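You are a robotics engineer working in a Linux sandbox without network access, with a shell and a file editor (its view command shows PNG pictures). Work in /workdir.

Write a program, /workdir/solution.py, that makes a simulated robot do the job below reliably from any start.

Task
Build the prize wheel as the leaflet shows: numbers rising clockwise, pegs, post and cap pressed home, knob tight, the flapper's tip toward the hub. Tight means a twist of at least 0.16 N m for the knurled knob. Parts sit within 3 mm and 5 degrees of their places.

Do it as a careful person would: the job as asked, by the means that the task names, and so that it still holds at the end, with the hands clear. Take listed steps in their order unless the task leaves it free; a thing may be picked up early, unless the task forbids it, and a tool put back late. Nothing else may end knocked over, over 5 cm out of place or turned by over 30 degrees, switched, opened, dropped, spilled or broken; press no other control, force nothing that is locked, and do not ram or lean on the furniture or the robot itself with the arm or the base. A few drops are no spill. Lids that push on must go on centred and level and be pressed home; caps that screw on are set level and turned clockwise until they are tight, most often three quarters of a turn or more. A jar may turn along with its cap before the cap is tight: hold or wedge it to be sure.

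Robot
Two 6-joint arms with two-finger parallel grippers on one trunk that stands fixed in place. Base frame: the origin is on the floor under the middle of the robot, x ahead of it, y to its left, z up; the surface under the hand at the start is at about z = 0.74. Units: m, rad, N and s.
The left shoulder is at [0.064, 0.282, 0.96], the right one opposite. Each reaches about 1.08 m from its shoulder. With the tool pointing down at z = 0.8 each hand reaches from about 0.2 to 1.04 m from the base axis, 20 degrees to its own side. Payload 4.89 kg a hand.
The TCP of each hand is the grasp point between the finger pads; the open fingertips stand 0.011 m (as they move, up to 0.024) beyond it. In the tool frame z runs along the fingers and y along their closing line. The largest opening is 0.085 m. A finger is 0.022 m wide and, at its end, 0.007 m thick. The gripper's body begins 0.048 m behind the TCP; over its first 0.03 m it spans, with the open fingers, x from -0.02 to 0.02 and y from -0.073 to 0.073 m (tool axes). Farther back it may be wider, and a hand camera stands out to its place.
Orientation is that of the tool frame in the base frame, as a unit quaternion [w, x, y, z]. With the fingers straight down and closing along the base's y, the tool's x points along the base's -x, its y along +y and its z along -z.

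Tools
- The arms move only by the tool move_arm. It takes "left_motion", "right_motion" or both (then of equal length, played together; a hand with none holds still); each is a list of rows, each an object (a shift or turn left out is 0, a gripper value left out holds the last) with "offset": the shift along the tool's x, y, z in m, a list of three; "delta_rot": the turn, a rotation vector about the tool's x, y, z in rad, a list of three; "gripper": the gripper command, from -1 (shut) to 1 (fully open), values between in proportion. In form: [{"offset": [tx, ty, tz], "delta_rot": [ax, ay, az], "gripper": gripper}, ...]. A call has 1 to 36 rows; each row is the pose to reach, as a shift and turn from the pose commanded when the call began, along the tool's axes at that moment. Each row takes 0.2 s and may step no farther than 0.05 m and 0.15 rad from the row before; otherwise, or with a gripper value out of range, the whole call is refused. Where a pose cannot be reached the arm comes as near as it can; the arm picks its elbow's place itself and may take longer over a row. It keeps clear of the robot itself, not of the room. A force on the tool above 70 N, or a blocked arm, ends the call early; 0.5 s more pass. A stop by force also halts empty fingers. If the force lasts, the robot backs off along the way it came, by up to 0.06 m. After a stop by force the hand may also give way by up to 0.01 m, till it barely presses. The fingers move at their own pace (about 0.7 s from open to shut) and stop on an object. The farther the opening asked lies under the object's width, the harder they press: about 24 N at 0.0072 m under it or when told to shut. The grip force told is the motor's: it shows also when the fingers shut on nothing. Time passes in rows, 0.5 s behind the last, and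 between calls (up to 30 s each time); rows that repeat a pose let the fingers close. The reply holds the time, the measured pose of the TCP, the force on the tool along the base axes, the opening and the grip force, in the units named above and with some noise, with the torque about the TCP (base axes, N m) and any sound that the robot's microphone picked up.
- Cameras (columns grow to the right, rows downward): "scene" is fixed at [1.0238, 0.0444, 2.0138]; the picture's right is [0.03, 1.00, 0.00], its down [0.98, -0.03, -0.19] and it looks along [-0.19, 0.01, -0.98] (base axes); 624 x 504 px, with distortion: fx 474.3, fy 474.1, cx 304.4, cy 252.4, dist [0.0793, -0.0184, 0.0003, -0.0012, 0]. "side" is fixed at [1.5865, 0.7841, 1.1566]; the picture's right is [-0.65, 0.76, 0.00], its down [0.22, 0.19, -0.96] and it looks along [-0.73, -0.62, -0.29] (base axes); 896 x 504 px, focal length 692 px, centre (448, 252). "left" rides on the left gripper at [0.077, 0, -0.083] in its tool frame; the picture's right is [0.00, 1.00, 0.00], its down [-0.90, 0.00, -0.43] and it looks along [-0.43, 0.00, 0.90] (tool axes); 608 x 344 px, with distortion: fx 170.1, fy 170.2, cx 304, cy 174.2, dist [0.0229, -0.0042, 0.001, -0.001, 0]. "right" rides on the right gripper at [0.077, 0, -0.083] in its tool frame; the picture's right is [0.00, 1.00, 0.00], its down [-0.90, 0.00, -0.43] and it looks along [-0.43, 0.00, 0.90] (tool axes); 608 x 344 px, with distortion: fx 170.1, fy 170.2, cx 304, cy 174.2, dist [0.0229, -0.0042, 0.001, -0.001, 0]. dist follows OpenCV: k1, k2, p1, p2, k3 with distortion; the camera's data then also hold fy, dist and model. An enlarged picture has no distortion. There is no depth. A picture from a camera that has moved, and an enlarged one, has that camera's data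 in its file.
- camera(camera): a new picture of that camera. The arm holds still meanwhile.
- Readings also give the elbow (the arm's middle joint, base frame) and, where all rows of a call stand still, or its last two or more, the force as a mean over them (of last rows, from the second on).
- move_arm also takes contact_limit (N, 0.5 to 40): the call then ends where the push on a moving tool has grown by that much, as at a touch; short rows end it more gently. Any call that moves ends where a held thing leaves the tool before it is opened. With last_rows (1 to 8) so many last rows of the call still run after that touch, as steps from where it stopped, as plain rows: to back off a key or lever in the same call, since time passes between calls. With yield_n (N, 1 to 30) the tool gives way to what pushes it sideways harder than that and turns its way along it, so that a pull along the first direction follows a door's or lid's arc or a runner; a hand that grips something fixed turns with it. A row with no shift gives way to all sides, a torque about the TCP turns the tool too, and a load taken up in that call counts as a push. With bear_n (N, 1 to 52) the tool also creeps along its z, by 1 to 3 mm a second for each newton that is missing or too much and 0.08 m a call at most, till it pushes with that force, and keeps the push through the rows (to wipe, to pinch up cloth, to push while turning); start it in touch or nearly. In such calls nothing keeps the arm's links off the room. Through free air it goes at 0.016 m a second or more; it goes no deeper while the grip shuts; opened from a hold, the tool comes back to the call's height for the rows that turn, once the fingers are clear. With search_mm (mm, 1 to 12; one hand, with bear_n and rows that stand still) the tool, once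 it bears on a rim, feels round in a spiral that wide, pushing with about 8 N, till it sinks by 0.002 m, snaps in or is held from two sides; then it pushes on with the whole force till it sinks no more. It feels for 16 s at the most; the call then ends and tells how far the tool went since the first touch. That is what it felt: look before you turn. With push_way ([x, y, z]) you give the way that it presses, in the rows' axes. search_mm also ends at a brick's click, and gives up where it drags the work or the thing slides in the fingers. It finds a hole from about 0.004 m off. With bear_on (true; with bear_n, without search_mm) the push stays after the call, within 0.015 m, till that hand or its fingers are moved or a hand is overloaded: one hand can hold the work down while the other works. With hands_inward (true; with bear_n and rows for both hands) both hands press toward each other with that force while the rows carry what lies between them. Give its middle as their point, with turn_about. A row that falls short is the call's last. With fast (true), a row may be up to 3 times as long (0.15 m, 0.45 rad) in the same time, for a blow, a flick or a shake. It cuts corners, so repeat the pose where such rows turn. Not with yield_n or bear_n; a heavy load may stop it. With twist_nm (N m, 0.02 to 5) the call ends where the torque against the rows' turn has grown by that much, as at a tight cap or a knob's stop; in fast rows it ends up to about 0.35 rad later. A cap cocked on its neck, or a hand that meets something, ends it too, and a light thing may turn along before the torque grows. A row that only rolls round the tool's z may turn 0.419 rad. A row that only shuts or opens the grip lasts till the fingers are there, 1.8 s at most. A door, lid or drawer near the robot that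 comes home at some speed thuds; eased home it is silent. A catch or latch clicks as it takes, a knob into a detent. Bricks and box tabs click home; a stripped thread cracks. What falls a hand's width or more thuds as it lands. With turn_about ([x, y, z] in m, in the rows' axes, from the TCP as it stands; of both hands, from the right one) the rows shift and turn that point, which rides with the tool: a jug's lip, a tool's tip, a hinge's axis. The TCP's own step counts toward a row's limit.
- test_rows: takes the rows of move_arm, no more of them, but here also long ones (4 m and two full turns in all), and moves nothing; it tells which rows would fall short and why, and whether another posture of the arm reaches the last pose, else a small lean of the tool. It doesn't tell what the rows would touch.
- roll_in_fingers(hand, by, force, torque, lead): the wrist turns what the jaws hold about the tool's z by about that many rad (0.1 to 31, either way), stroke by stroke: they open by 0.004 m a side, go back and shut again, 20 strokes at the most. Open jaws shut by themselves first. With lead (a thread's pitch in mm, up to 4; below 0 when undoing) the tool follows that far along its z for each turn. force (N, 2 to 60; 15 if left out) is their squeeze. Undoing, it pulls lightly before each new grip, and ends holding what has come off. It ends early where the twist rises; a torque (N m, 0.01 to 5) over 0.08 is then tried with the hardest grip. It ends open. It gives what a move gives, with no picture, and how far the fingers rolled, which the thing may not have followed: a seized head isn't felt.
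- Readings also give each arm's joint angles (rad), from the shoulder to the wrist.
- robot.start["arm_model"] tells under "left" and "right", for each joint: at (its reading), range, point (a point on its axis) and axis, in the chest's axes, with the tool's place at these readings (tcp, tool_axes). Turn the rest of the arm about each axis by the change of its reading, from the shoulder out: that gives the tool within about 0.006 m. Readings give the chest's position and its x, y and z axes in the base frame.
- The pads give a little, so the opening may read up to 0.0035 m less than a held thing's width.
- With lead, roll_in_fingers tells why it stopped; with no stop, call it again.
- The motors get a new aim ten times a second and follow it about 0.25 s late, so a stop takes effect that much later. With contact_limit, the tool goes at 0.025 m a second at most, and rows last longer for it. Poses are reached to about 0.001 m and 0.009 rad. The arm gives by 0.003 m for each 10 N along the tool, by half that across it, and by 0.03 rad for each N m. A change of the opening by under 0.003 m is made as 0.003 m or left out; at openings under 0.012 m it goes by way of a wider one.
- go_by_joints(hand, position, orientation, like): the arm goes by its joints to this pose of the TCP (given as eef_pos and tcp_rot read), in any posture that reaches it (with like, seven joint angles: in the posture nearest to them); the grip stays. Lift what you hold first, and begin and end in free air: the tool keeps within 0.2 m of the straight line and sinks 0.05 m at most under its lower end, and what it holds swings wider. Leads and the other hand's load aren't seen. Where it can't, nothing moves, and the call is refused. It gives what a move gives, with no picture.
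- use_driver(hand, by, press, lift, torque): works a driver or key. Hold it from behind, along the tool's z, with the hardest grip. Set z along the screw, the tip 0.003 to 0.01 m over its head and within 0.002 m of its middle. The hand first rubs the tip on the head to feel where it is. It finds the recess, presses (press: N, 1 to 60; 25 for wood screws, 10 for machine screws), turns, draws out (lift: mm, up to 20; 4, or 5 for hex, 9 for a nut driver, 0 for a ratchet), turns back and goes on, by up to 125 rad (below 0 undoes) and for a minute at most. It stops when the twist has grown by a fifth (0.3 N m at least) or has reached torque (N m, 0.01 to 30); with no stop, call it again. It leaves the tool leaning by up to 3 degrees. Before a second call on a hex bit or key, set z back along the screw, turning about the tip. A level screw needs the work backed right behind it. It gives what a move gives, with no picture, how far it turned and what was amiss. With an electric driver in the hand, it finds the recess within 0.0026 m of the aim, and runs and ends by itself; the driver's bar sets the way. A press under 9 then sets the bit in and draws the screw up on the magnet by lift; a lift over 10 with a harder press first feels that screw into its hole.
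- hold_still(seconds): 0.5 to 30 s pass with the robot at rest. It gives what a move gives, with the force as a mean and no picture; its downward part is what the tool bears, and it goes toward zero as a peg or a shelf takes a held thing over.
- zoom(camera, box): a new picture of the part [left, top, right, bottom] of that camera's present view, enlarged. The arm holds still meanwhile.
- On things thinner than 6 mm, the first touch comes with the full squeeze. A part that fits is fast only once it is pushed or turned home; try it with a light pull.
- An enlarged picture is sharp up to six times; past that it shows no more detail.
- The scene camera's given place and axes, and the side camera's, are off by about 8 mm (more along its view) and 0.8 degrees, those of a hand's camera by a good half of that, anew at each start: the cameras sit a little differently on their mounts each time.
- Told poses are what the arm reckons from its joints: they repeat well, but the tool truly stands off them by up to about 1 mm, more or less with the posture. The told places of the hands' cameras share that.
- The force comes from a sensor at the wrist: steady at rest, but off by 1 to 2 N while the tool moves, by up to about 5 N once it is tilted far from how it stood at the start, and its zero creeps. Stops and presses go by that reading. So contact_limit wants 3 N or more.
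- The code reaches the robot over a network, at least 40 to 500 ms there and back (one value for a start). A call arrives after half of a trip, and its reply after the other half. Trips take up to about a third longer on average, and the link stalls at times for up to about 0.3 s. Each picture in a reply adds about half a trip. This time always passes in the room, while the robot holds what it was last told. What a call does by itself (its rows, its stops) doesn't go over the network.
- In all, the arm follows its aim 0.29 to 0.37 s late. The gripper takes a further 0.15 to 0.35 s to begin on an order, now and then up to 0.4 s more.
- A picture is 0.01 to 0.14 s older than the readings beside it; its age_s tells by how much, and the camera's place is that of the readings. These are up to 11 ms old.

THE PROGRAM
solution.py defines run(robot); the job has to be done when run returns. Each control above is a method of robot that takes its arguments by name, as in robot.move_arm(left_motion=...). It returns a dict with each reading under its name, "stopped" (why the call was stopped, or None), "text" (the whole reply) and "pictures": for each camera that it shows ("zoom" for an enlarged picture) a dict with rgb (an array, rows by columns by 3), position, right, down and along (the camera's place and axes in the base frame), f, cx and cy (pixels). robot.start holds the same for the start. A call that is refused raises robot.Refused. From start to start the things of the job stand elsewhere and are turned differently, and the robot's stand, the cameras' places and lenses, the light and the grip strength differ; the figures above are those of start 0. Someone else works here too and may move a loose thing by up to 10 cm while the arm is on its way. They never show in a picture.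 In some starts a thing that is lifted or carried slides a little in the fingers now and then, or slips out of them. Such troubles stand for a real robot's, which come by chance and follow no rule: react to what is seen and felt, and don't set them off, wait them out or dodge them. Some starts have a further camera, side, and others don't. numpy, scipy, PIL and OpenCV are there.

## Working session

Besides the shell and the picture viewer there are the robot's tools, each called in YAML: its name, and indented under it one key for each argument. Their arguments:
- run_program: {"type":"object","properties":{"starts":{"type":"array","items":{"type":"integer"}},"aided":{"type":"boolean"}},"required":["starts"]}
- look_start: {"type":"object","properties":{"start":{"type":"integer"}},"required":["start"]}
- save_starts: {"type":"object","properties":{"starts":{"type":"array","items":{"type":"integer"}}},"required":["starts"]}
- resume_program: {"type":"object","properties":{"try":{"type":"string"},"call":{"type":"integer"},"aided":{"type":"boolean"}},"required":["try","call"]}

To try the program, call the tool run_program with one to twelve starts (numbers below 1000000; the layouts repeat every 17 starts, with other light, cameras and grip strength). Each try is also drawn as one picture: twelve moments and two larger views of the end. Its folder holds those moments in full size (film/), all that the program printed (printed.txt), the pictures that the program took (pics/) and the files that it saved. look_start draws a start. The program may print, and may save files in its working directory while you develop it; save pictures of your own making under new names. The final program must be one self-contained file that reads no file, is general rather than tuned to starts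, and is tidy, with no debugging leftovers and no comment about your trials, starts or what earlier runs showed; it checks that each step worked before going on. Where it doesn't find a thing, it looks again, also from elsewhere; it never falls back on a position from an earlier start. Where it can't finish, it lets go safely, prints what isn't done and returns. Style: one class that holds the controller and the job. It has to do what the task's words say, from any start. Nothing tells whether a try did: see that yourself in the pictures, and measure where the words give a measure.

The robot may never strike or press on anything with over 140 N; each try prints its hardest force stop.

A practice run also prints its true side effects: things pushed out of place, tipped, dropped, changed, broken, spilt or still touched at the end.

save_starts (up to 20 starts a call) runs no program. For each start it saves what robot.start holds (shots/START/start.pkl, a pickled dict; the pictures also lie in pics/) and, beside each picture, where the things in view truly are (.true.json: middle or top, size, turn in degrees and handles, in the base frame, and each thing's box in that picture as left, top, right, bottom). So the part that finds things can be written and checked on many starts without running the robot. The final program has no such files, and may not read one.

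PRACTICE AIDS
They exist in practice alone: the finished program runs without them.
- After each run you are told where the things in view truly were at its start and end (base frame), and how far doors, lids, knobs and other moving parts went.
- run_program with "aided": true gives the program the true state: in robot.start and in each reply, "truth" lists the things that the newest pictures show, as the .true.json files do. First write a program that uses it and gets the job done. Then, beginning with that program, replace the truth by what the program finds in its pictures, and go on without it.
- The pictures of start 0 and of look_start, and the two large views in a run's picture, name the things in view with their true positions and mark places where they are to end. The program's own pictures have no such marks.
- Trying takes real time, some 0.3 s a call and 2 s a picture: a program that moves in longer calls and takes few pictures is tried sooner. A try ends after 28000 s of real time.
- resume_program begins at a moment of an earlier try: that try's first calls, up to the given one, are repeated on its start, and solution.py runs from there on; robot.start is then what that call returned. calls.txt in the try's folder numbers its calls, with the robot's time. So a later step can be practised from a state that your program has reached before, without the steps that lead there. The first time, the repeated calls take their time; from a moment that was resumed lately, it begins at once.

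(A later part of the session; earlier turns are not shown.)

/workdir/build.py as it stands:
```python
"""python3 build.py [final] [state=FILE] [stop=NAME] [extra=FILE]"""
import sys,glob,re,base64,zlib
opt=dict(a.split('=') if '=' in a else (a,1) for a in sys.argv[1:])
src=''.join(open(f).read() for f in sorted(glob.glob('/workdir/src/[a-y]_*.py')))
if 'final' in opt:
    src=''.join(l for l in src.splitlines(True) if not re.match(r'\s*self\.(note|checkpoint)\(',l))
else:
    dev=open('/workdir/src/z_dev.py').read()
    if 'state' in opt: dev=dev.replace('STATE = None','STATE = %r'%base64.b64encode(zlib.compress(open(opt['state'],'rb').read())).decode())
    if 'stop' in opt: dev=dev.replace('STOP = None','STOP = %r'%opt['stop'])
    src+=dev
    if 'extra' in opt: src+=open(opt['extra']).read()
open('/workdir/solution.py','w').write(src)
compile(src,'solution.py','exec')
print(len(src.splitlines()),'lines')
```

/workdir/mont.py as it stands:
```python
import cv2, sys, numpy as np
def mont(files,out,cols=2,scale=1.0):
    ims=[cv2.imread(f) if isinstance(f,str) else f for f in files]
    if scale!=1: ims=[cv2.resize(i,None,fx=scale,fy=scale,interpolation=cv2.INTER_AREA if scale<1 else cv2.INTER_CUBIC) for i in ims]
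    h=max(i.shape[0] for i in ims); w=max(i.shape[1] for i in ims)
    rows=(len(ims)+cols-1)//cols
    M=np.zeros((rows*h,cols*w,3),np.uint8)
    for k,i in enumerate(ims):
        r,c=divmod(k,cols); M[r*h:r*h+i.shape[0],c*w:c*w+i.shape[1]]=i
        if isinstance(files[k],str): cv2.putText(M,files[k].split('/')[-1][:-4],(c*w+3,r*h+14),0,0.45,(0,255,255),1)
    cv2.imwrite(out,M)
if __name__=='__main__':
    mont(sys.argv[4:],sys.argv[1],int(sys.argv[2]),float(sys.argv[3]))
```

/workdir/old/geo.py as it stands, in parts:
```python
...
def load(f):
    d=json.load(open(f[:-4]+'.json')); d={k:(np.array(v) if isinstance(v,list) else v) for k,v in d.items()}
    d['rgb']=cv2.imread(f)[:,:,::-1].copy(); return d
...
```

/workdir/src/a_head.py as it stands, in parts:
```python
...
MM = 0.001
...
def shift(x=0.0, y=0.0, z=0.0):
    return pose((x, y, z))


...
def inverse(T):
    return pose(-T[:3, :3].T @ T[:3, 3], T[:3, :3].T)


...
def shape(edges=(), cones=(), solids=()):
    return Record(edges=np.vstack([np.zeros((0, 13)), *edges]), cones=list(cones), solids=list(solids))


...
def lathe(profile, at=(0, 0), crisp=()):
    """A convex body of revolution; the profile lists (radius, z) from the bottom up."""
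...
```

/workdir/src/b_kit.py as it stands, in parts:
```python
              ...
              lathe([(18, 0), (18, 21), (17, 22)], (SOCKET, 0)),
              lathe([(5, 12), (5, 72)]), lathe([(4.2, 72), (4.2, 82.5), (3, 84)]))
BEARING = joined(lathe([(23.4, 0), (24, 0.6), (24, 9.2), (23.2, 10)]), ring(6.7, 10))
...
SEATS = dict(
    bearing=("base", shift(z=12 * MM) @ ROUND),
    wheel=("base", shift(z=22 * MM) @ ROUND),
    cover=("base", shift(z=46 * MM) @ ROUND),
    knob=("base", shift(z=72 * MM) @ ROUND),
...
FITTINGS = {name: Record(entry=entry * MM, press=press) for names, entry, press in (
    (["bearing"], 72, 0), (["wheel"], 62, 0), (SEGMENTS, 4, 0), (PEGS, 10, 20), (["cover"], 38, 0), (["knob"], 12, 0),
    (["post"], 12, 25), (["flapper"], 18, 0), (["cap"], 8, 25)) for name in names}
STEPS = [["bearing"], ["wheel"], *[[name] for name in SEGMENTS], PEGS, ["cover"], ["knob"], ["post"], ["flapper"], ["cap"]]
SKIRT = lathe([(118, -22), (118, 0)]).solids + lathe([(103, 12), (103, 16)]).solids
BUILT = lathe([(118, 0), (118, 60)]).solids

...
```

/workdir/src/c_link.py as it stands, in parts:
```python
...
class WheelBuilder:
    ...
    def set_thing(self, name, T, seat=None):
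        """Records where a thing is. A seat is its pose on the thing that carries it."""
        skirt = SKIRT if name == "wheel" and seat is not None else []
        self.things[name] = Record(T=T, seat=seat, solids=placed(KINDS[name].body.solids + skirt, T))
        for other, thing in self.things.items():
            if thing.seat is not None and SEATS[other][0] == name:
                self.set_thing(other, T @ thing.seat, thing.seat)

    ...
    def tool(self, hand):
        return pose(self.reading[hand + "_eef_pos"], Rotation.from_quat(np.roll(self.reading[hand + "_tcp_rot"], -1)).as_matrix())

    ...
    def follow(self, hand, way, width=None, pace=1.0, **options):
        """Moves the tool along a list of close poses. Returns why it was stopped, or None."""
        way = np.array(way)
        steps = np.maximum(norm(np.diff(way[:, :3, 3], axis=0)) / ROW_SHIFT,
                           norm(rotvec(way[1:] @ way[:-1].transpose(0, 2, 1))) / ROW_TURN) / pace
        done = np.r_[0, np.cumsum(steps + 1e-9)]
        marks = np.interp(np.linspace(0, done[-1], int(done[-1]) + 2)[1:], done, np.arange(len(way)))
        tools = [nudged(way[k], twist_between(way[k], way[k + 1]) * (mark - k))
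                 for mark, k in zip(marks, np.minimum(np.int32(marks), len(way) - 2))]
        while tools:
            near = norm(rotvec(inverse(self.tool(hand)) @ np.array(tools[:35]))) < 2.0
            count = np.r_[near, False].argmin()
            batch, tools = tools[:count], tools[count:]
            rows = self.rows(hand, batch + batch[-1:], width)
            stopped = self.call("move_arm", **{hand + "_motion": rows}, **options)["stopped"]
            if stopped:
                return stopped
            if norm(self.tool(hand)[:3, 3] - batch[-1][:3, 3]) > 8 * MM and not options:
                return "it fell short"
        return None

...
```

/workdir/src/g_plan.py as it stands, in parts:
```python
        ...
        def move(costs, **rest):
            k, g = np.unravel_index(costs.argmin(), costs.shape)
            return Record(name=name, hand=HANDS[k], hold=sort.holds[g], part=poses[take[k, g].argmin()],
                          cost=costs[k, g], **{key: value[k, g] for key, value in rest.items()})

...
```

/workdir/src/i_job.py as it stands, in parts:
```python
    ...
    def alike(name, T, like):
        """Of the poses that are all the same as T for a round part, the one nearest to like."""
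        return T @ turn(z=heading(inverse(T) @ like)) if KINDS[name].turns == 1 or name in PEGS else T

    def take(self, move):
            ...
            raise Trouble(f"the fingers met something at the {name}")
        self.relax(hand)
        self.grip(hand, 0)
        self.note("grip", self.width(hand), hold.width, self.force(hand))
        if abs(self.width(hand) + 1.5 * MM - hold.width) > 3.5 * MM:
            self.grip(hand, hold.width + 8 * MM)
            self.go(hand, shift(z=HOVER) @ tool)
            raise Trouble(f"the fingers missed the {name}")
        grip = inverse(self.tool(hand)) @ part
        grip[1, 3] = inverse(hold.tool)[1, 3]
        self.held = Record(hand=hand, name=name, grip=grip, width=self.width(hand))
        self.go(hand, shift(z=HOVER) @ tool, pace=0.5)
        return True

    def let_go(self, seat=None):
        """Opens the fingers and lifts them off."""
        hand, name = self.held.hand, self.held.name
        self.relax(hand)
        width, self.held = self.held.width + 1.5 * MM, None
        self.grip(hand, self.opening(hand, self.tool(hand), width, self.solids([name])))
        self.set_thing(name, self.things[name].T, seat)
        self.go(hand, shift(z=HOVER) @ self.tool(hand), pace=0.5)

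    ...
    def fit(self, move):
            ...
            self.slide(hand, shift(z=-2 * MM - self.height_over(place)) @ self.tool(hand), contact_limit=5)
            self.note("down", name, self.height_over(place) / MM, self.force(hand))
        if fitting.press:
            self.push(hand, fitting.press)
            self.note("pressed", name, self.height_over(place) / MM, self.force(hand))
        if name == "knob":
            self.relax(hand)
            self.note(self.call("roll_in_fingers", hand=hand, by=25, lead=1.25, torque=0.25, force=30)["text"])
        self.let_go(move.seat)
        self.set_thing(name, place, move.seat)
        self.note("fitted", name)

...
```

run_program:
  starts: [0]

```text
start 0: the program ran to its end; ended at 16 s after 16 calls; force stops 0; side effects: none; picture: runs/008_start0/film.png
truly, at the start (base frame, m): thrust bearing middle [0.986, 0.152, 0.745], turned -78.0 degrees; wooden wheel middle [0.892, -0.356, 0.752], turned -171.0 degrees; red segment middle [0.587, 0.289, 0.746], turned -137.0 degrees; yellow segment middle [0.529, 0.459, 0.746], turned -18.0 degrees; green segment middle [0.694, 0.461, 0.746], turned -76.0 degrees; white segment middle [0.73, 0.288, 0.746], turned 101.0 degrees; blue segment middle [0.933, 0.394, 0.746], turned 153.0 degrees; orange segment middle [0.903, 0.281, 0.746], turned -147.0 degrees; hub cover middle [0.48, -0.439, 0.748], turned 178.0 degrees; red flapper middle [0.706, 0.197, 0.745], turned 40.0 degrees; brass peg middle [0.805, -0.167, 0.745], turned 94.0 degrees; brass peg middle [0.597, -0.317, 0.745], turned -128.0 degrees; brass peg middle [0.566, 0.095, 0.745], turned 177.0 degrees; brass peg middle [0.668, -0.164, 0.745], turned -170.0 degrees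; brass peg middle [0.622, -0.095, 0.745], turned -81.0 degrees; brass peg middle [0.606, -0.248, 0.745], turned 66.0 degrees
truly, at the end (base frame, m): thrust bearing middle [0.986, 0.152, 0.745], turned -78.0 degrees; wooden wheel middle [0.892, -0.356, 0.752], turned -171.0 degrees; red segment middle [0.587, 0.289, 0.746], turned -137.0 degrees; yellow segment middle [0.529, 0.459, 0.746], turned -18.0 degrees; green segment middle [0.694, 0.461, 0.746], turned -76.0 degrees; white segment middle [0.73, 0.288, 0.746], turned 101.0 degrees; blue segment middle [0.933, 0.394, 0.746], turned 153.0 degrees; orange segment middle [0.903, 0.281, 0.746], turned -147.0 degrees; hub cover middle [0.48, -0.439, 0.748], turned 178.0 degrees; red flapper middle [0.706, 0.197, 0.745], turned 40.0 degrees; brass peg middle [0.805, -0.167, 0.745], turned 94.0 degrees; brass peg middle [0.597, -0.317, 0.745], turned -128.0 degrees; brass peg middle [0.566, 0.095, 0.745], turned 177.0 degrees; brass peg middle [0.668, -0.164, 0.745], turned -170.0 degrees; brass peg middle [0.622, -0.095, 0.745], turned -81.0 degrees; brass peg middle [0.606, -0.248, 0.745], turned 66.0 degrees
stopped = self.follow(hand, way if way.ndim == 3 else self.line(self.tool(hand), way), width, pace)
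  File "solution.py", line 441, in follow
    stopped = self.call("move_arm", **{hand + "_motion": rows}, **options)["stopped"]
              ~~~~~~~~~^^^^^^^^^^^^^^^^^^^^^^^^^^^^^^^^^^^^^^^^^^^^^^^^^^^
  File "solution.py", line 1295, in call
    reply = super().call(control, **arguments)
  File "solution.py", line 407, in call
    raise Trouble(f"{control} was refused: {refusal}")
<run_path>.Trouble: move_arm was refused: row 1 steps farther than a row can; nothing moved

real 25 s, 16 calls
```

```bash
cd /workdir; cat runs/008_start0/printed.txt | cut -c1-200; cat runs/008_start0/calls.txt | tail -8
```

```text
[15 16s] calibrate left 0.8874 [739.41 -35.62 740.35]
~~~~~~~^^^^^^^^^^^^^^^^^^^^^^^^^^^^^^^^^^^^^^^^^^^^^^^^^^^^^^^^^^^^^^^^^^^^^^^^
  File "solution.py", line 454, in go
    stopped = self.follow(hand, way if way.ndim == 3 else self.line(self.tool(hand), way), width, pace)
  File "solution.py", line 441, in follow
    stopped = self.call("move_arm", **{hand + "_motion": rows}, **options)["stopped"]
              ~~~~~~~~~^^^^^^^^^^^^^^^^^^^^^^^^^^^^^^^^^^^^^^^^^^^^^^^^^^^
  File "solution.py", line 1295, in call
    reply = super().call(control, **arguments)
  File "solution.py", line 407, in call
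    raise Trouble(f"{control} was refused: {refusal}")
<run_path>.Trouble: move_arm was refused: row 1 steps farther than a row can; nothing moved

real 25 s, 16 calls
                                                                                                                                                                                                        
8 5.1 s zoom
9 5.2 s zoom
10 5.4 s zoom
11 5.5 s zoom
12 9.8 s zoom
13 14.2 s move_arm
14 15.9 s move_arm
15 16.0 s zoom
```

```bash
cd /workdir; sed -i 's/norm(rotvec(way\[1:\] @ way\[:-1\].transpose(0, 2, 1)))/norm(rotvec(way[1:] @ np.linalg.inv(way[:-1])))/' src/c_link.py; python3 build.py stop="segment 2"
```

```text
1357 lines
```

run_program:
  starts: [0]

```text
start 0: the program ran to its end; ended at 127 s after 71 calls; force stops 0; side effects: wheel segment is still touched; picture: runs/009_start0/film.png
truly, at the start (base frame, m): thrust bearing middle [0.986, 0.152, 0.745], turned -78.0 degrees; wooden wheel middle [0.892, -0.356, 0.752], turned -171.0 degrees; red segment middle [0.587, 0.289, 0.746], turned -137.0 degrees; yellow segment middle [0.529, 0.459, 0.746], turned -18.0 degrees; green segment middle [0.694, 0.461, 0.746], turned -76.0 degrees; white segment middle [0.73, 0.288, 0.746], turned 101.0 degrees; blue segment middle [0.933, 0.394, 0.746], turned 153.0 degrees; orange segment middle [0.903, 0.281, 0.746], turned -147.0 degrees; hub cover middle [0.48, -0.439, 0.748], turned 178.0 degrees; red flapper middle [0.706, 0.197, 0.745], turned 40.0 degrees; brass peg middle [0.805, -0.167, 0.745], turned 94.0 degrees; brass peg middle [0.597, -0.317, 0.745], turned -128.0 degrees; brass peg middle [0.566, 0.095, 0.745], turned 177.0 degrees; brass peg middle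 [0.668, -0.164, 0.745], turned -170.0 degrees; brass peg middle [0.622, -0.095, 0.745], turned -81.0 degrees; brass peg middle [0.606, -0.248, 0.745], turned 66.0 degrees
truly, at the end (base frame, m): thrust bearing middle [0.74, -0.04, 0.767], turned -93.0 degrees; wooden wheel middle [0.74, -0.04, 0.784], turned -150.0 degrees; red segment middle [0.721, 0.031, 0.818], turned -165.0 degrees; yellow segment middle [0.529, 0.459, 0.746], turned -18.0 degrees; green segment middle [0.694, 0.461, 0.746], turned -76.0 degrees; white segment middle [0.73, 0.288, 0.746], turned 101.0 degrees; blue segment middle [0.933, 0.394, 0.746], turned 153.0 degrees; orange segment middle [0.903, 0.281, 0.746], turned -147.0 degrees; hub cover middle [0.48, -0.439, 0.748], turned 178.0 degrees; red flapper middle [0.706, 0.197, 0.745], turned 40.0 degrees; brass peg middle [0.805, -0.167, 0.745], turned 94.0 degrees; brass peg middle [0.597, -0.317, 0.745], turned -128.0 degrees; brass peg middle [0.566, 0.095, 0.745], turned 177.0 degrees; brass peg middle [0.668, -0.164, 0.745], turned -170.0 degrees; brass peg middle [0.622, -0.095, 0.745], turned -81.0 degrees; brass peg middle [0.606, -0.248, 0.745], turned 66.0 degrees
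le "solution.py", line 1353, in run
    job.build()
    ~~~~~~~~~^^
  File "solution.py", line 1274, in build
    self.step([name for name in names if not self.fitted(name)])
    ~~~~~~~~~^^^^^^^^^^^^^^^^^^^^^^^^^^^^^^^^^^^^^^^^^^^^^^^^^^^
  File "solution.py", line 1265, in step
    return self.fit(move)
           ~~~~~~~~^^^^^^
  File "solution.py", line 1195, in fit
    self.measure_work(hand)
    ~~~~~~~~~~~~~~~~~^^^^^^
  File "solution.py", line 1085, in measure_work
    raise Trouble("the wheel isn't where it was")
<run_path>.Trouble: the wheel isn't where it was

real 168 s, 71 calls
```

```bash
cd /workdir; cut -c1-330 runs/009_start0/printed.txt | grep -v '^ *$' | head -60; ls runs/009_start0 | head -50
```

```text
[15 16s] calibrate left 0.8825 [739.47 -35.61 740.26]
[18 22s] calibrate left 0.8828 [737.47 -40.92 741.16]
[20 26s] calibrate left 0.8597 [741.25 -42.14 740.08]
[22 29s] calibrate left 0.9191 [743.48 -39.96 740.13]
[22 29s] adjust left 0.8896 [ 2.44  0.8   1.4  -2.44  1.78 -2.45] [740.06 -39.02 740.  ]
[26 40s] calibrate right 0.9661 [738.13 -45.62 744.1 ]
[29 46s] calibrate right 0.8563 [735.   -33.82 741.87]
[31 50s] calibrate right 0.8865 [744.58 -33.18 741.82]
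[33 53s] calibrate right 0.9176 [748.01 -38.42 740.43]
[33 53s] adjust right 0.9096 [-5.53  1.77  2.77 -0.44 -5.47 -1.43] [740.27 -39.39 740.  ]
[33 53s] adjust scene 0.8139 [ 0.92 -5.53 -0.99  9.13  8.27 -0.03] [740.27 -39.39 740.  ]
== checkpoint 33 real 69
[33 53s] plan bearing left tilt -24 w48 cost 0.5 turn 0 
[36 66s] locate bearing 0.7935 (985.5 153.0 -0.3 h0.0 t0.0) v001
[38 69s] at grasp [ 0.34 -0.23  0.23  3.16 -0.48 -4.25] [ 0.2  0.4 -0.6]
[39 72s] grip 0.048 0.048 [ 0.6  0.4 -0.3]
[42 76s] load bearing 0.9565 (740.5 -39.6 120.0 h-29.8 t0.1) v002 [ 0.11  0.49  0.38 -1.1   3.63  3.29]
[43 76s] locate base 0.935 (739.9 -38.6 -0.2 h90.0 t0.0) v003
[45 78s] over bearing [ 0.04  0.13 74.34 -0.48  1.33  1.86]
   stop: stopped in row 2 (left hand): the force on the tool changed by as much as was asked; the commanded pose now li
[46 82s] down bearing 9.338 [-0.3  0.6  2.1] [ 0.64 -0.27  9.34 -0.48  1.33  1.86]
[48 86s] fitted bearing
== checkpoint 48 real 110
[48 86s] plan wheel right tilt 0 w38 cost 0.0 turn 0 
[51 94s] locate wheel 0.9813 (892.2 -355.6 -0.4 h-21.1 t0.0) v004
[53 98s] at grasp [-0.3   0.38  0.08 -2.21 -3.89  0.71] [0.3 0.2 0.4]
[54 100s] grip 0.0367 0.038 [ 0.4 -0.2  0.3]
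[57 105s] load wheel 0.7963 (741.9 -37.8 117.4 h14.9 t0.5) v005 [-0.63  0.45 -0.03 -3.81  2.6  -2.34]
[59 108s] over wheel [ 0.43 -0.06 64.99 -0.73 -4.75  2.54]
   stop: stopped in row 2 (right hand): the force on the tool changed by as much as was asked; the commanded pose now l
[60 111s] down wheel 9.596 [0.6 0.  2.9] [ 0.43 -0.56  9.59 -0.73 -4.75  2.54]
[62 114s] fitted wheel
== checkpoint 62 real 150
[62 114s] plan segment 1 right tilt 0 w53 cost 0.1 turn 0 
[64 117s] locate segment 1 1 (586.6 289.9 -0.2 h133.5 t0.0) v006
[66 120s] at grasp [ 0.38  0.13  0.68  6.69  4.82 -3.25] [ 0.4  0.  -0.1]
[67 122s] grip 0.0528 0.0527 [ 0.3  0.6 -0.6]
[70 126s] load segment 1 0.975 (721.0 32.0 72.2 h105.0 t0.4) v007 [-0.59  0.19 -0.12 -0.7  -3.3   0.74]
[71 126s] locate wheel 0.5474 (745.8 -41.4 21.7 h-0.5 t0.0) v008
Traceback (most recent call last):
  File "solution.py", line 1353, in run
    job.build()
    ~~~~~~~~~^^
  File "solution.py", line 1274, in build
    self.step([name for name in names if not self.fitted(name)])
    ~~~~~~~~~^^^^^^^^^^^^^^^^^^^^^^^^^^^^^^^^^^^^^^^^^^^^^^^^^^^
  File "solution.py", line 1265, in step
    return self.fit(move)
           ~~~~~~~~^^^^^^
  File "solution.py", line 1195, in fit
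    self.measure_work(hand)
    ~~~~~~~~~~~~~~~~~^^^^^^
  File "solution.py", line 1085, in measure_work
    raise Trouble("the wheel isn't where it was")
<run_path>.Trouble: the wheel isn't where it was
real 168 s, 71 calls
calls.txt
film
film.png
pics
printed.txt
solution.py
state0033.pkl
state0048.pkl
state0062.pkl
v001_locate_bearing.jpg
v001_locate_bearing.pkl
v002_load_bearing.jpg
v002_load_bearing.pkl
v003_locate_base.jpg
v003_locate_base.pkl
v004_locate_wheel.jpg
v004_locate_wheel.pkl
v005_load_wheel.jpg
v005_load_wheel.pkl
v006_locate_segment1.jpg
v006_locate_segment1.pkl
v007_load_segment1.jpg
v007_load_segment1.pkl
v008_locate_wheel.jpg
v008_locate_wheel.pkl
```

```bash
cd /workdir; python3 mont.py view/a.png 2 1 runs/009_start0/v00{2,3,5,8}*.jpg
```

```text
(no output)
```

View /workdir/view/a.png

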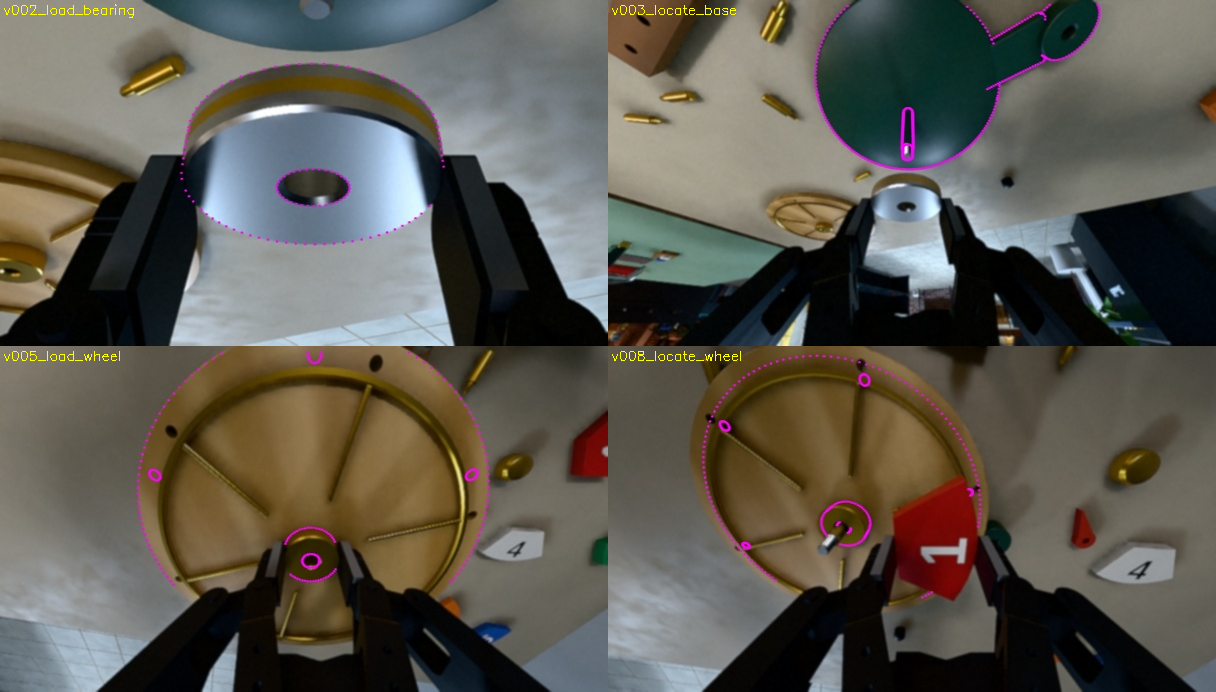

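```bash
cd /workdir; ls runs/009_start0/pics | grep png | tr '\n' ' '; python3 - <<'E'
import cv2,glob,numpy as np
from mont import mont
ims=[]
for f in sorted(glob.glob('runs/009_start0/pics/*.png'))[11:19]:
    im=cv2.imread(f); h,w=im.shape[:2]
    im=im[h//2-110:h//2+110,w//2-130:w//2+130]
    im=np.clip((im/255.)**0.55*330,0,255).astype(np.uint8)
    ims.append(cv2.resize(im,None,fx=1.5,fy=1.5,interpolation=cv2.INTER_CUBIC))
mont(ims,'view/a.png',4,1)
E
```

```text
000_left.png 000_right.png 000_scene.png 000_side.png 002_scene.png 003_zoom.png 004_zoom.png 005_zoom.png 006_zoom.png 007_zoom.png 008_zoom.png 009_zoom.png 010_zoom.png 011_zoom.png 012_zoom.png 017_zoom.png 021_zoom.png 023_zoom.png 026_zoom.png 032_zoom.png 036_zoom.png 038_zoom.png 041_zoom.png 046_zoom.png 053_zoom.png 054_zoom.png 065_zoom.png 073_zoom.png 082_zoom.png 089_zoom.png 091_zoom.png 
```

View /workdir/view/a.png

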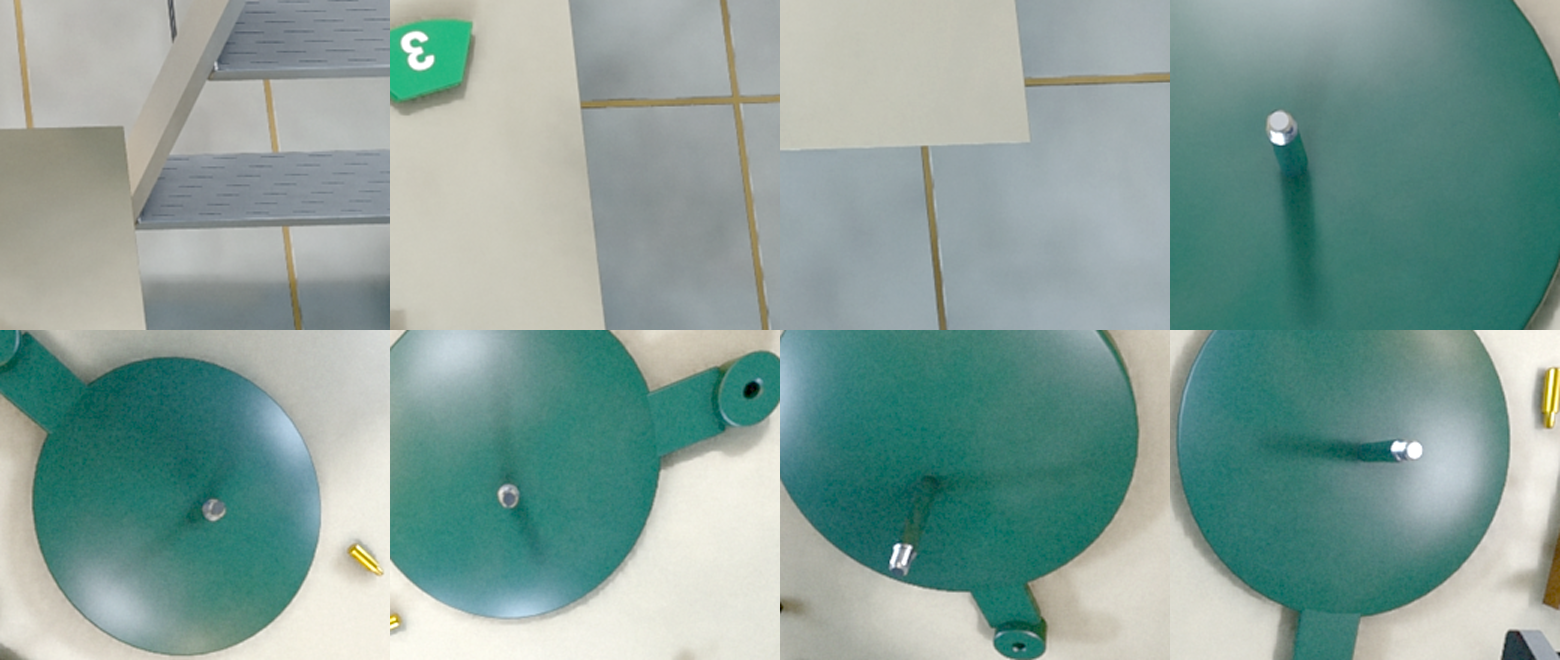

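```bash
cd /workdir; python3 - <<'E'
p='/workdir/src/b_kit.py'; s=open(p).read()
s=s.replace('''              lathe([(5, 12), (5, 72)])''','''              shape(solids=lathe([(92, 12), (30, 22)]).solids),
              lathe([(5, 22), (5, 72)])''')
s=s.replace('bearing=("base", shift(z=12 * MM)','bearing=("base", shift(z=22 * MM)').replace('wheel=("base", shift(z=22 * MM)','wheel=("base", shift(z=32 * MM)').replace('cover=("base", shift(z=46 * MM)','cover=("base", shift(z=56 * MM)')
s=s.replace('(["bearing"], 72, 0), (["wheel"], 62, 0)','(["bearing"], 62, 0), (["wheel"], 52, 0)').replace('(["cover"], 38, 0)','(["cover"], 28, 0)')
s=s.replace("(118, -22), (118, 0)","(118, -32), (118, 0)").replace("(118, 60)]).solids","(118, 70)]).solids")
open(p,'w').write(s)
p='/workdir/src/i_job.py'; s=open(p).read()
s=s.replace('''        grip = inverse(self.tool(hand)) @ part
''','''        grip = inverse(self.tool(hand)) @ self.things[name].T
''')
s=s.replace('''        self.let_go(move.seat)
        self.set_thing(name, place, move.seat)
''','''        place = self.alike(name, place, self.things[name].T)
        self.let_go()
        self.set_thing(name, place, inverse(self.things[host].T) @ place)
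''')
s=s.replace("def let_go(self, seat=None):","def let_go(self):").replace("        self.set_thing(name, self.things[name].T, seat)\n","")
open(p,'w').write(s)
import pickle,numpy as np
st=pickle.load(open('runs/009_start0/state0062.pkl','rb'))
for n in('bearing','wheel'):
    for T in st['things'][n]: T[2,3]+=0.01
pickle.dump(st,open('view/st.pkl','wb'))
E
python3 build.py state=view/st.pkl stop="segment 6"
```

```text
1358 lines
```

resume_program:
  try: "009_start0"
  call: 62

```text
start 0: the program ran to its end; ended at 284 s after 95 calls; force stops 0; side effects: none; picture: runs/010_start0/film.png
truly, at the start (base frame, m): thrust bearing middle [0.986, 0.152, 0.745], turned -78.0 degrees; wooden wheel middle [0.892, -0.356, 0.752], turned -171.0 degrees; red segment middle [0.587, 0.289, 0.746], turned -137.0 degrees; yellow segment middle [0.529, 0.459, 0.746], turned -18.0 degrees; green segment middle [0.694, 0.461, 0.746], turned -76.0 degrees; white segment middle [0.73, 0.288, 0.746], turned 101.0 degrees; blue segment middle [0.933, 0.394, 0.746], turned 153.0 degrees; orange segment middle [0.903, 0.281, 0.746], turned -147.0 degrees; hub cover middle [0.48, -0.439, 0.748], turned 178.0 degrees; red flapper middle [0.706, 0.197, 0.745], turned 40.0 degrees; brass peg middle [0.805, -0.167, 0.745], turned 94.0 degrees; brass peg middle [0.597, -0.317, 0.745], turned -128.0 degrees; brass peg middle [0.566, 0.095, 0.745], turned 177.0 degrees; brass peg middle [0.668, -0.164, 0.745], turned -170.0 degrees; brass peg middle [0.622, -0.095, 0.745], turned -81.0 degrees; brass peg middle [0.606, -0.248, 0.745], turned 66.0 degrees
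truly, at the end (base frame, m): thrust bearing middle [0.74, -0.04, 0.767], turned -96.0 degrees; wooden wheel middle [0.74, -0.04, 0.784], turned -157.0 degrees; red segment middle [0.75, 0.032, 0.79], turned 172.0 degrees; yellow segment middle [0.806, -0.013, 0.79], turned 113.0 degrees; green segment middle [0.798, -0.084, 0.79], turned 53.0 degrees; white segment middle [0.731, -0.112, 0.79], turned -9.0 degrees; blue segment middle [0.674, -0.068, 0.79], turned -68.0 degrees; orange segment middle [0.687, 0.007, 0.792], turned -128.0 degrees; hub cover middle [0.48, -0.439, 0.748], turned 178.0 degrees; red flapper middle [0.706, 0.197, 0.745], turned 40.0 degrees; brass peg middle [0.805, -0.167, 0.745], turned 94.0 degrees; brass peg middle [0.597, -0.317, 0.745], turned -128.0 degrees; brass peg middle [0.566, 0.095, 0.745], turned 177.0 degrees; brass peg middle [0.668, -0.164, 0.745], turned -170.0 degrees; brass peg middle [0.622, -0.095, 0.745], turned -81.0 degrees; brass peg middle [0.606, -0.248, 0.745], turned 66.0 degrees
[-2.2  0.   4.9] [ -1.29   2.43   1.13  -5.16  -8.4  -15.64]
   stop: stopped in row 2 (left hand): the force on the tool changed by as much as was asked; the commanded pose now li
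[154 279s] down segment 6 1.318 [ 1.6 -0.2 -3.4]
[157 284s] fitted segment 6
== checkpoint 157 real 238
Traceback (most recent call last):
  File "solution.py", line 1354, in run
    job.build()
    ~~~~~~~~~^^
  File "solution.py", line 1274, in build
    self.checkpoint()
    ~~~~~~~~~~~~~~~^^
  File "solution.py", line 1338, in checkpoint
    raise Trouble("stop")
<run_path>.Trouble: stop

real 238 s, 157 calls
```

```bash
cd /workdir; cat > pr.sh <<'E'
#!/bin/bash
grep -v '^ *$' runs/$1*/printed.txt | grep -v 'stop: stopped in row . (.* hand): the force on the tool changed' | grep -v '^    \|^  File' | cut -c1-${2:-200}
E
chmod +x pr.sh; ./pr.sh 010 | grep -v 'at grasp\|fitted\|grip' | cut -c1-170; python3 mont.py view/a.png 2 1 $(ls runs/010_start0/v*wheel.jpg | sed -n '1p;3p;5p;6p')
```

```text
== checkpoint 62 real 0
[62 114s] plan segment 1 right tilt 0 w53 cost 0.1 turn 0 
[64 117s] locate segment 1 1 (586.6 290.1 -0.2 h133.5 t0.0) v006
[70 126s] load segment 1 0.975 (721.0 32.3 81.5 h105.0 t0.3) v007 [ 0.23 -0.14 -0.03  0.36 -1.54  1.24]
[71 126s] locate wheel 0.9604 (739.8 -39.4 31.7 h0.2 t0.0) v008
[73 129s] over segment 1 [ 0.04 -0.39  6.95 -0.28 -3.64  0.82]
[74 131s] down segment 1 0.05115 [-1.7  0.2  3.3] [ 0.44 -0.29  0.05 -2.28  2.35  2.85]
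== checkpoint 77 real 22
[77 135s] plan segment 2 left tilt 0 w53 cost 0.2 turn 0 
[81 146s] locate segment 2 0.8882 (528.7 458.4 -0.5 h-107.9 t0.0) v009
[88 161s] load segment 2 0.8968 (802.4 -3.0 81.6 h29.7 t1.1) v010 [-0.56  0.43  0.33 -0.45 -9.91  0.67]
[89 161s] locate wheel 0.9705 (740.0 -39.4 31.6 h0.5 t0.0) v011
[91 164s] over segment 2 [ 0.54 -0.02  7.33 -3.21  0.36 -1.26]
[92 165s] down segment 2 -0.7718 [-0.2 -0.2  2.1] [-0.36 -0.02 -0.77 -4.95  1.35 -1.25]
== checkpoint 94 real 59
[94 168s] plan segment 3 left tilt 0 w53 cost 0.4 turn 0 
[96 172s] locate segment 3 1 (692.8 461.0 -0.4 h-165.5 t0.0) v012
[103 185s] load segment 3 0.9179 (803.5 -74.6 82.6 h-29.5 t0.0) v013 [-0.68  0.51  0.59 -1.01 -2.37 -1.38]
[104 185s] locate wheel 0.9478 (739.8 -39.1 31.4 h0.8 t0.0) v014
[106 187s] over segment 3 [0.06 0.05 6.47 2.31 0.44 3.01]
[107 188s] down segment 3 -0.4329 [ 0.1 -0.3  2.1] [-0.24 -0.05 -0.43  2.31  0.44  3.01]
== checkpoint 109 real 87
[109 191s] plan segment 4 left tilt 0 w53 cost 0.2 turn 0 
[111 194s] locate segment 4 0.9983 (731.0 288.7 -0.0 h11.6 t0.0) v015
[117 205s] load segment 4 0.6821 (740.3 -110.6 83.0 h-89.5 t2.4) v016 [ -0.88   1.33   0.23   0.07 -37.25   3.9 ]
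[118 205s] locate wheel 0.9352 (739.7 -39.0 31.6 h0.7 t0.0) v017
[120 208s] over segment 4 [0.05 0.12 7.15 3.02 2.5  6.  ]
[121 209s] down segment 4 1.449 [0.  0.8 1.6] [-0.25  0.22  1.45 -7.05 -7.58 -1.8 ]
== checkpoint 123 real 116
[123 212s] plan segment 5 left tilt 0 w53 cost 0.2 turn 0 
[126 219s] locate segment 5 0.9934 (933.6 395.7 -0.2 h62.7 t0.0) v018
[133 234s] load segment 5 0.969 (676.5 -75.9 82.2 h-149.3 t0.3) v019 [-0.23  0.28  0.16 -1.45 -3.42 -1.45]
[134 234s] locate wheel 0.9373 (739.9 -39.5 31.5 h2.7 t0.0) v020
[136 237s] over segment 5 [-0.71 -0.26  6.48 -2.58  0.07  0.1 ]
[137 238s] down segment 5 0.2768 [-0.3  0.5  1.4] [ 0.39 -0.06  0.28  3.81  3.41  1.85]
== checkpoint 139 real 157
[139 241s] plan segment 6 left tilt 0 w53 cost 0.1 turn 0 
[141 245s] locate segment 6 0.9145 (902.3 282.8 -0.2 h123.1 t0.0) v021
[147 255s] load segment 6 0.9225 (675.3 -5.5 80.6 h152.5 t1.4) v022 [ -0.33   0.53   1.25   0.26 -31.29   1.97]
[148 255s] locate wheel 0.7329 (739.5 -39.2 31.4 h-10.9 t0.0) v023
[150 258s] over segment 6 [ 0.11 -0.07  9.63  0.42 -5.82 -3.13]
[151 259s] down segment 6 4.822 [ 1.7  0.4 -2.7] [ 0.11 -0.77  4.83 -6.72 -4.69 -4.89]
[152 277s] push time: 276.6
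left_eef_pos: [0.6846, 0.0104, 0.8123]
left_tcp_rot: [-0.009, -0.409, 0.912, -0.007]
left_force: [-2.9, -0.2, 10.3]
left_mean force: [0.39, -0.12, 7.6]
left_ft_torque: [-0.05, 0.17, -0.06]
left_width: 0.0533
left_finger_force: 23.9
left_joint angles: [0.393, 0.787, 0.0, 1.337, 2.121, 1.548, 1.236]
left_elbow: [0.3351, 0.298, 1.26]
right_eef_pos: [0.4191, -0.449, 1.1191]
right_tcp_rot: [-0.004, 0.0, 1.0, 0.002]
right_force: [0.0, 0.3, -0.1]
right_mean force: [-0.23, 0.14, -0.17]
right_ft_torque: [-0.03, 0.01, 0.01]
right_width: 0.0749
right_finger_force: 0.1
right_joint angles: [-0.464, -0.375, 0.0, 1.929, 1.546, 1.569, -0.464]
right_elbow: [-0.076, -0.344, 1.356]
left joints allow a turn about the tool's z of: [4.189, -1.745]
the left tool went since the first touch: [-0.0015, 0.0031, -0.0026]
chest position: [-0.0003, -0.0002, 0.9599]
chest axes: [[1.0, 0.0, 0.0003], [0.0, 1.0, 0.0], [-0.0003, 0.0, 1.0]]
[152 277s] searched segment 6 1.118 [-2.2  0.   4.9] [ -1.29   2.43   1.13  -5.16  -8.4  -15.64]
[154 279s] down segment 6 1.318 [ 1.6 -0.2 -3.4]
== checkpoint 157 real 238
Traceback (most recent call last):
<run_path>.Trouble: stop
real 238 s, 157 calls
```

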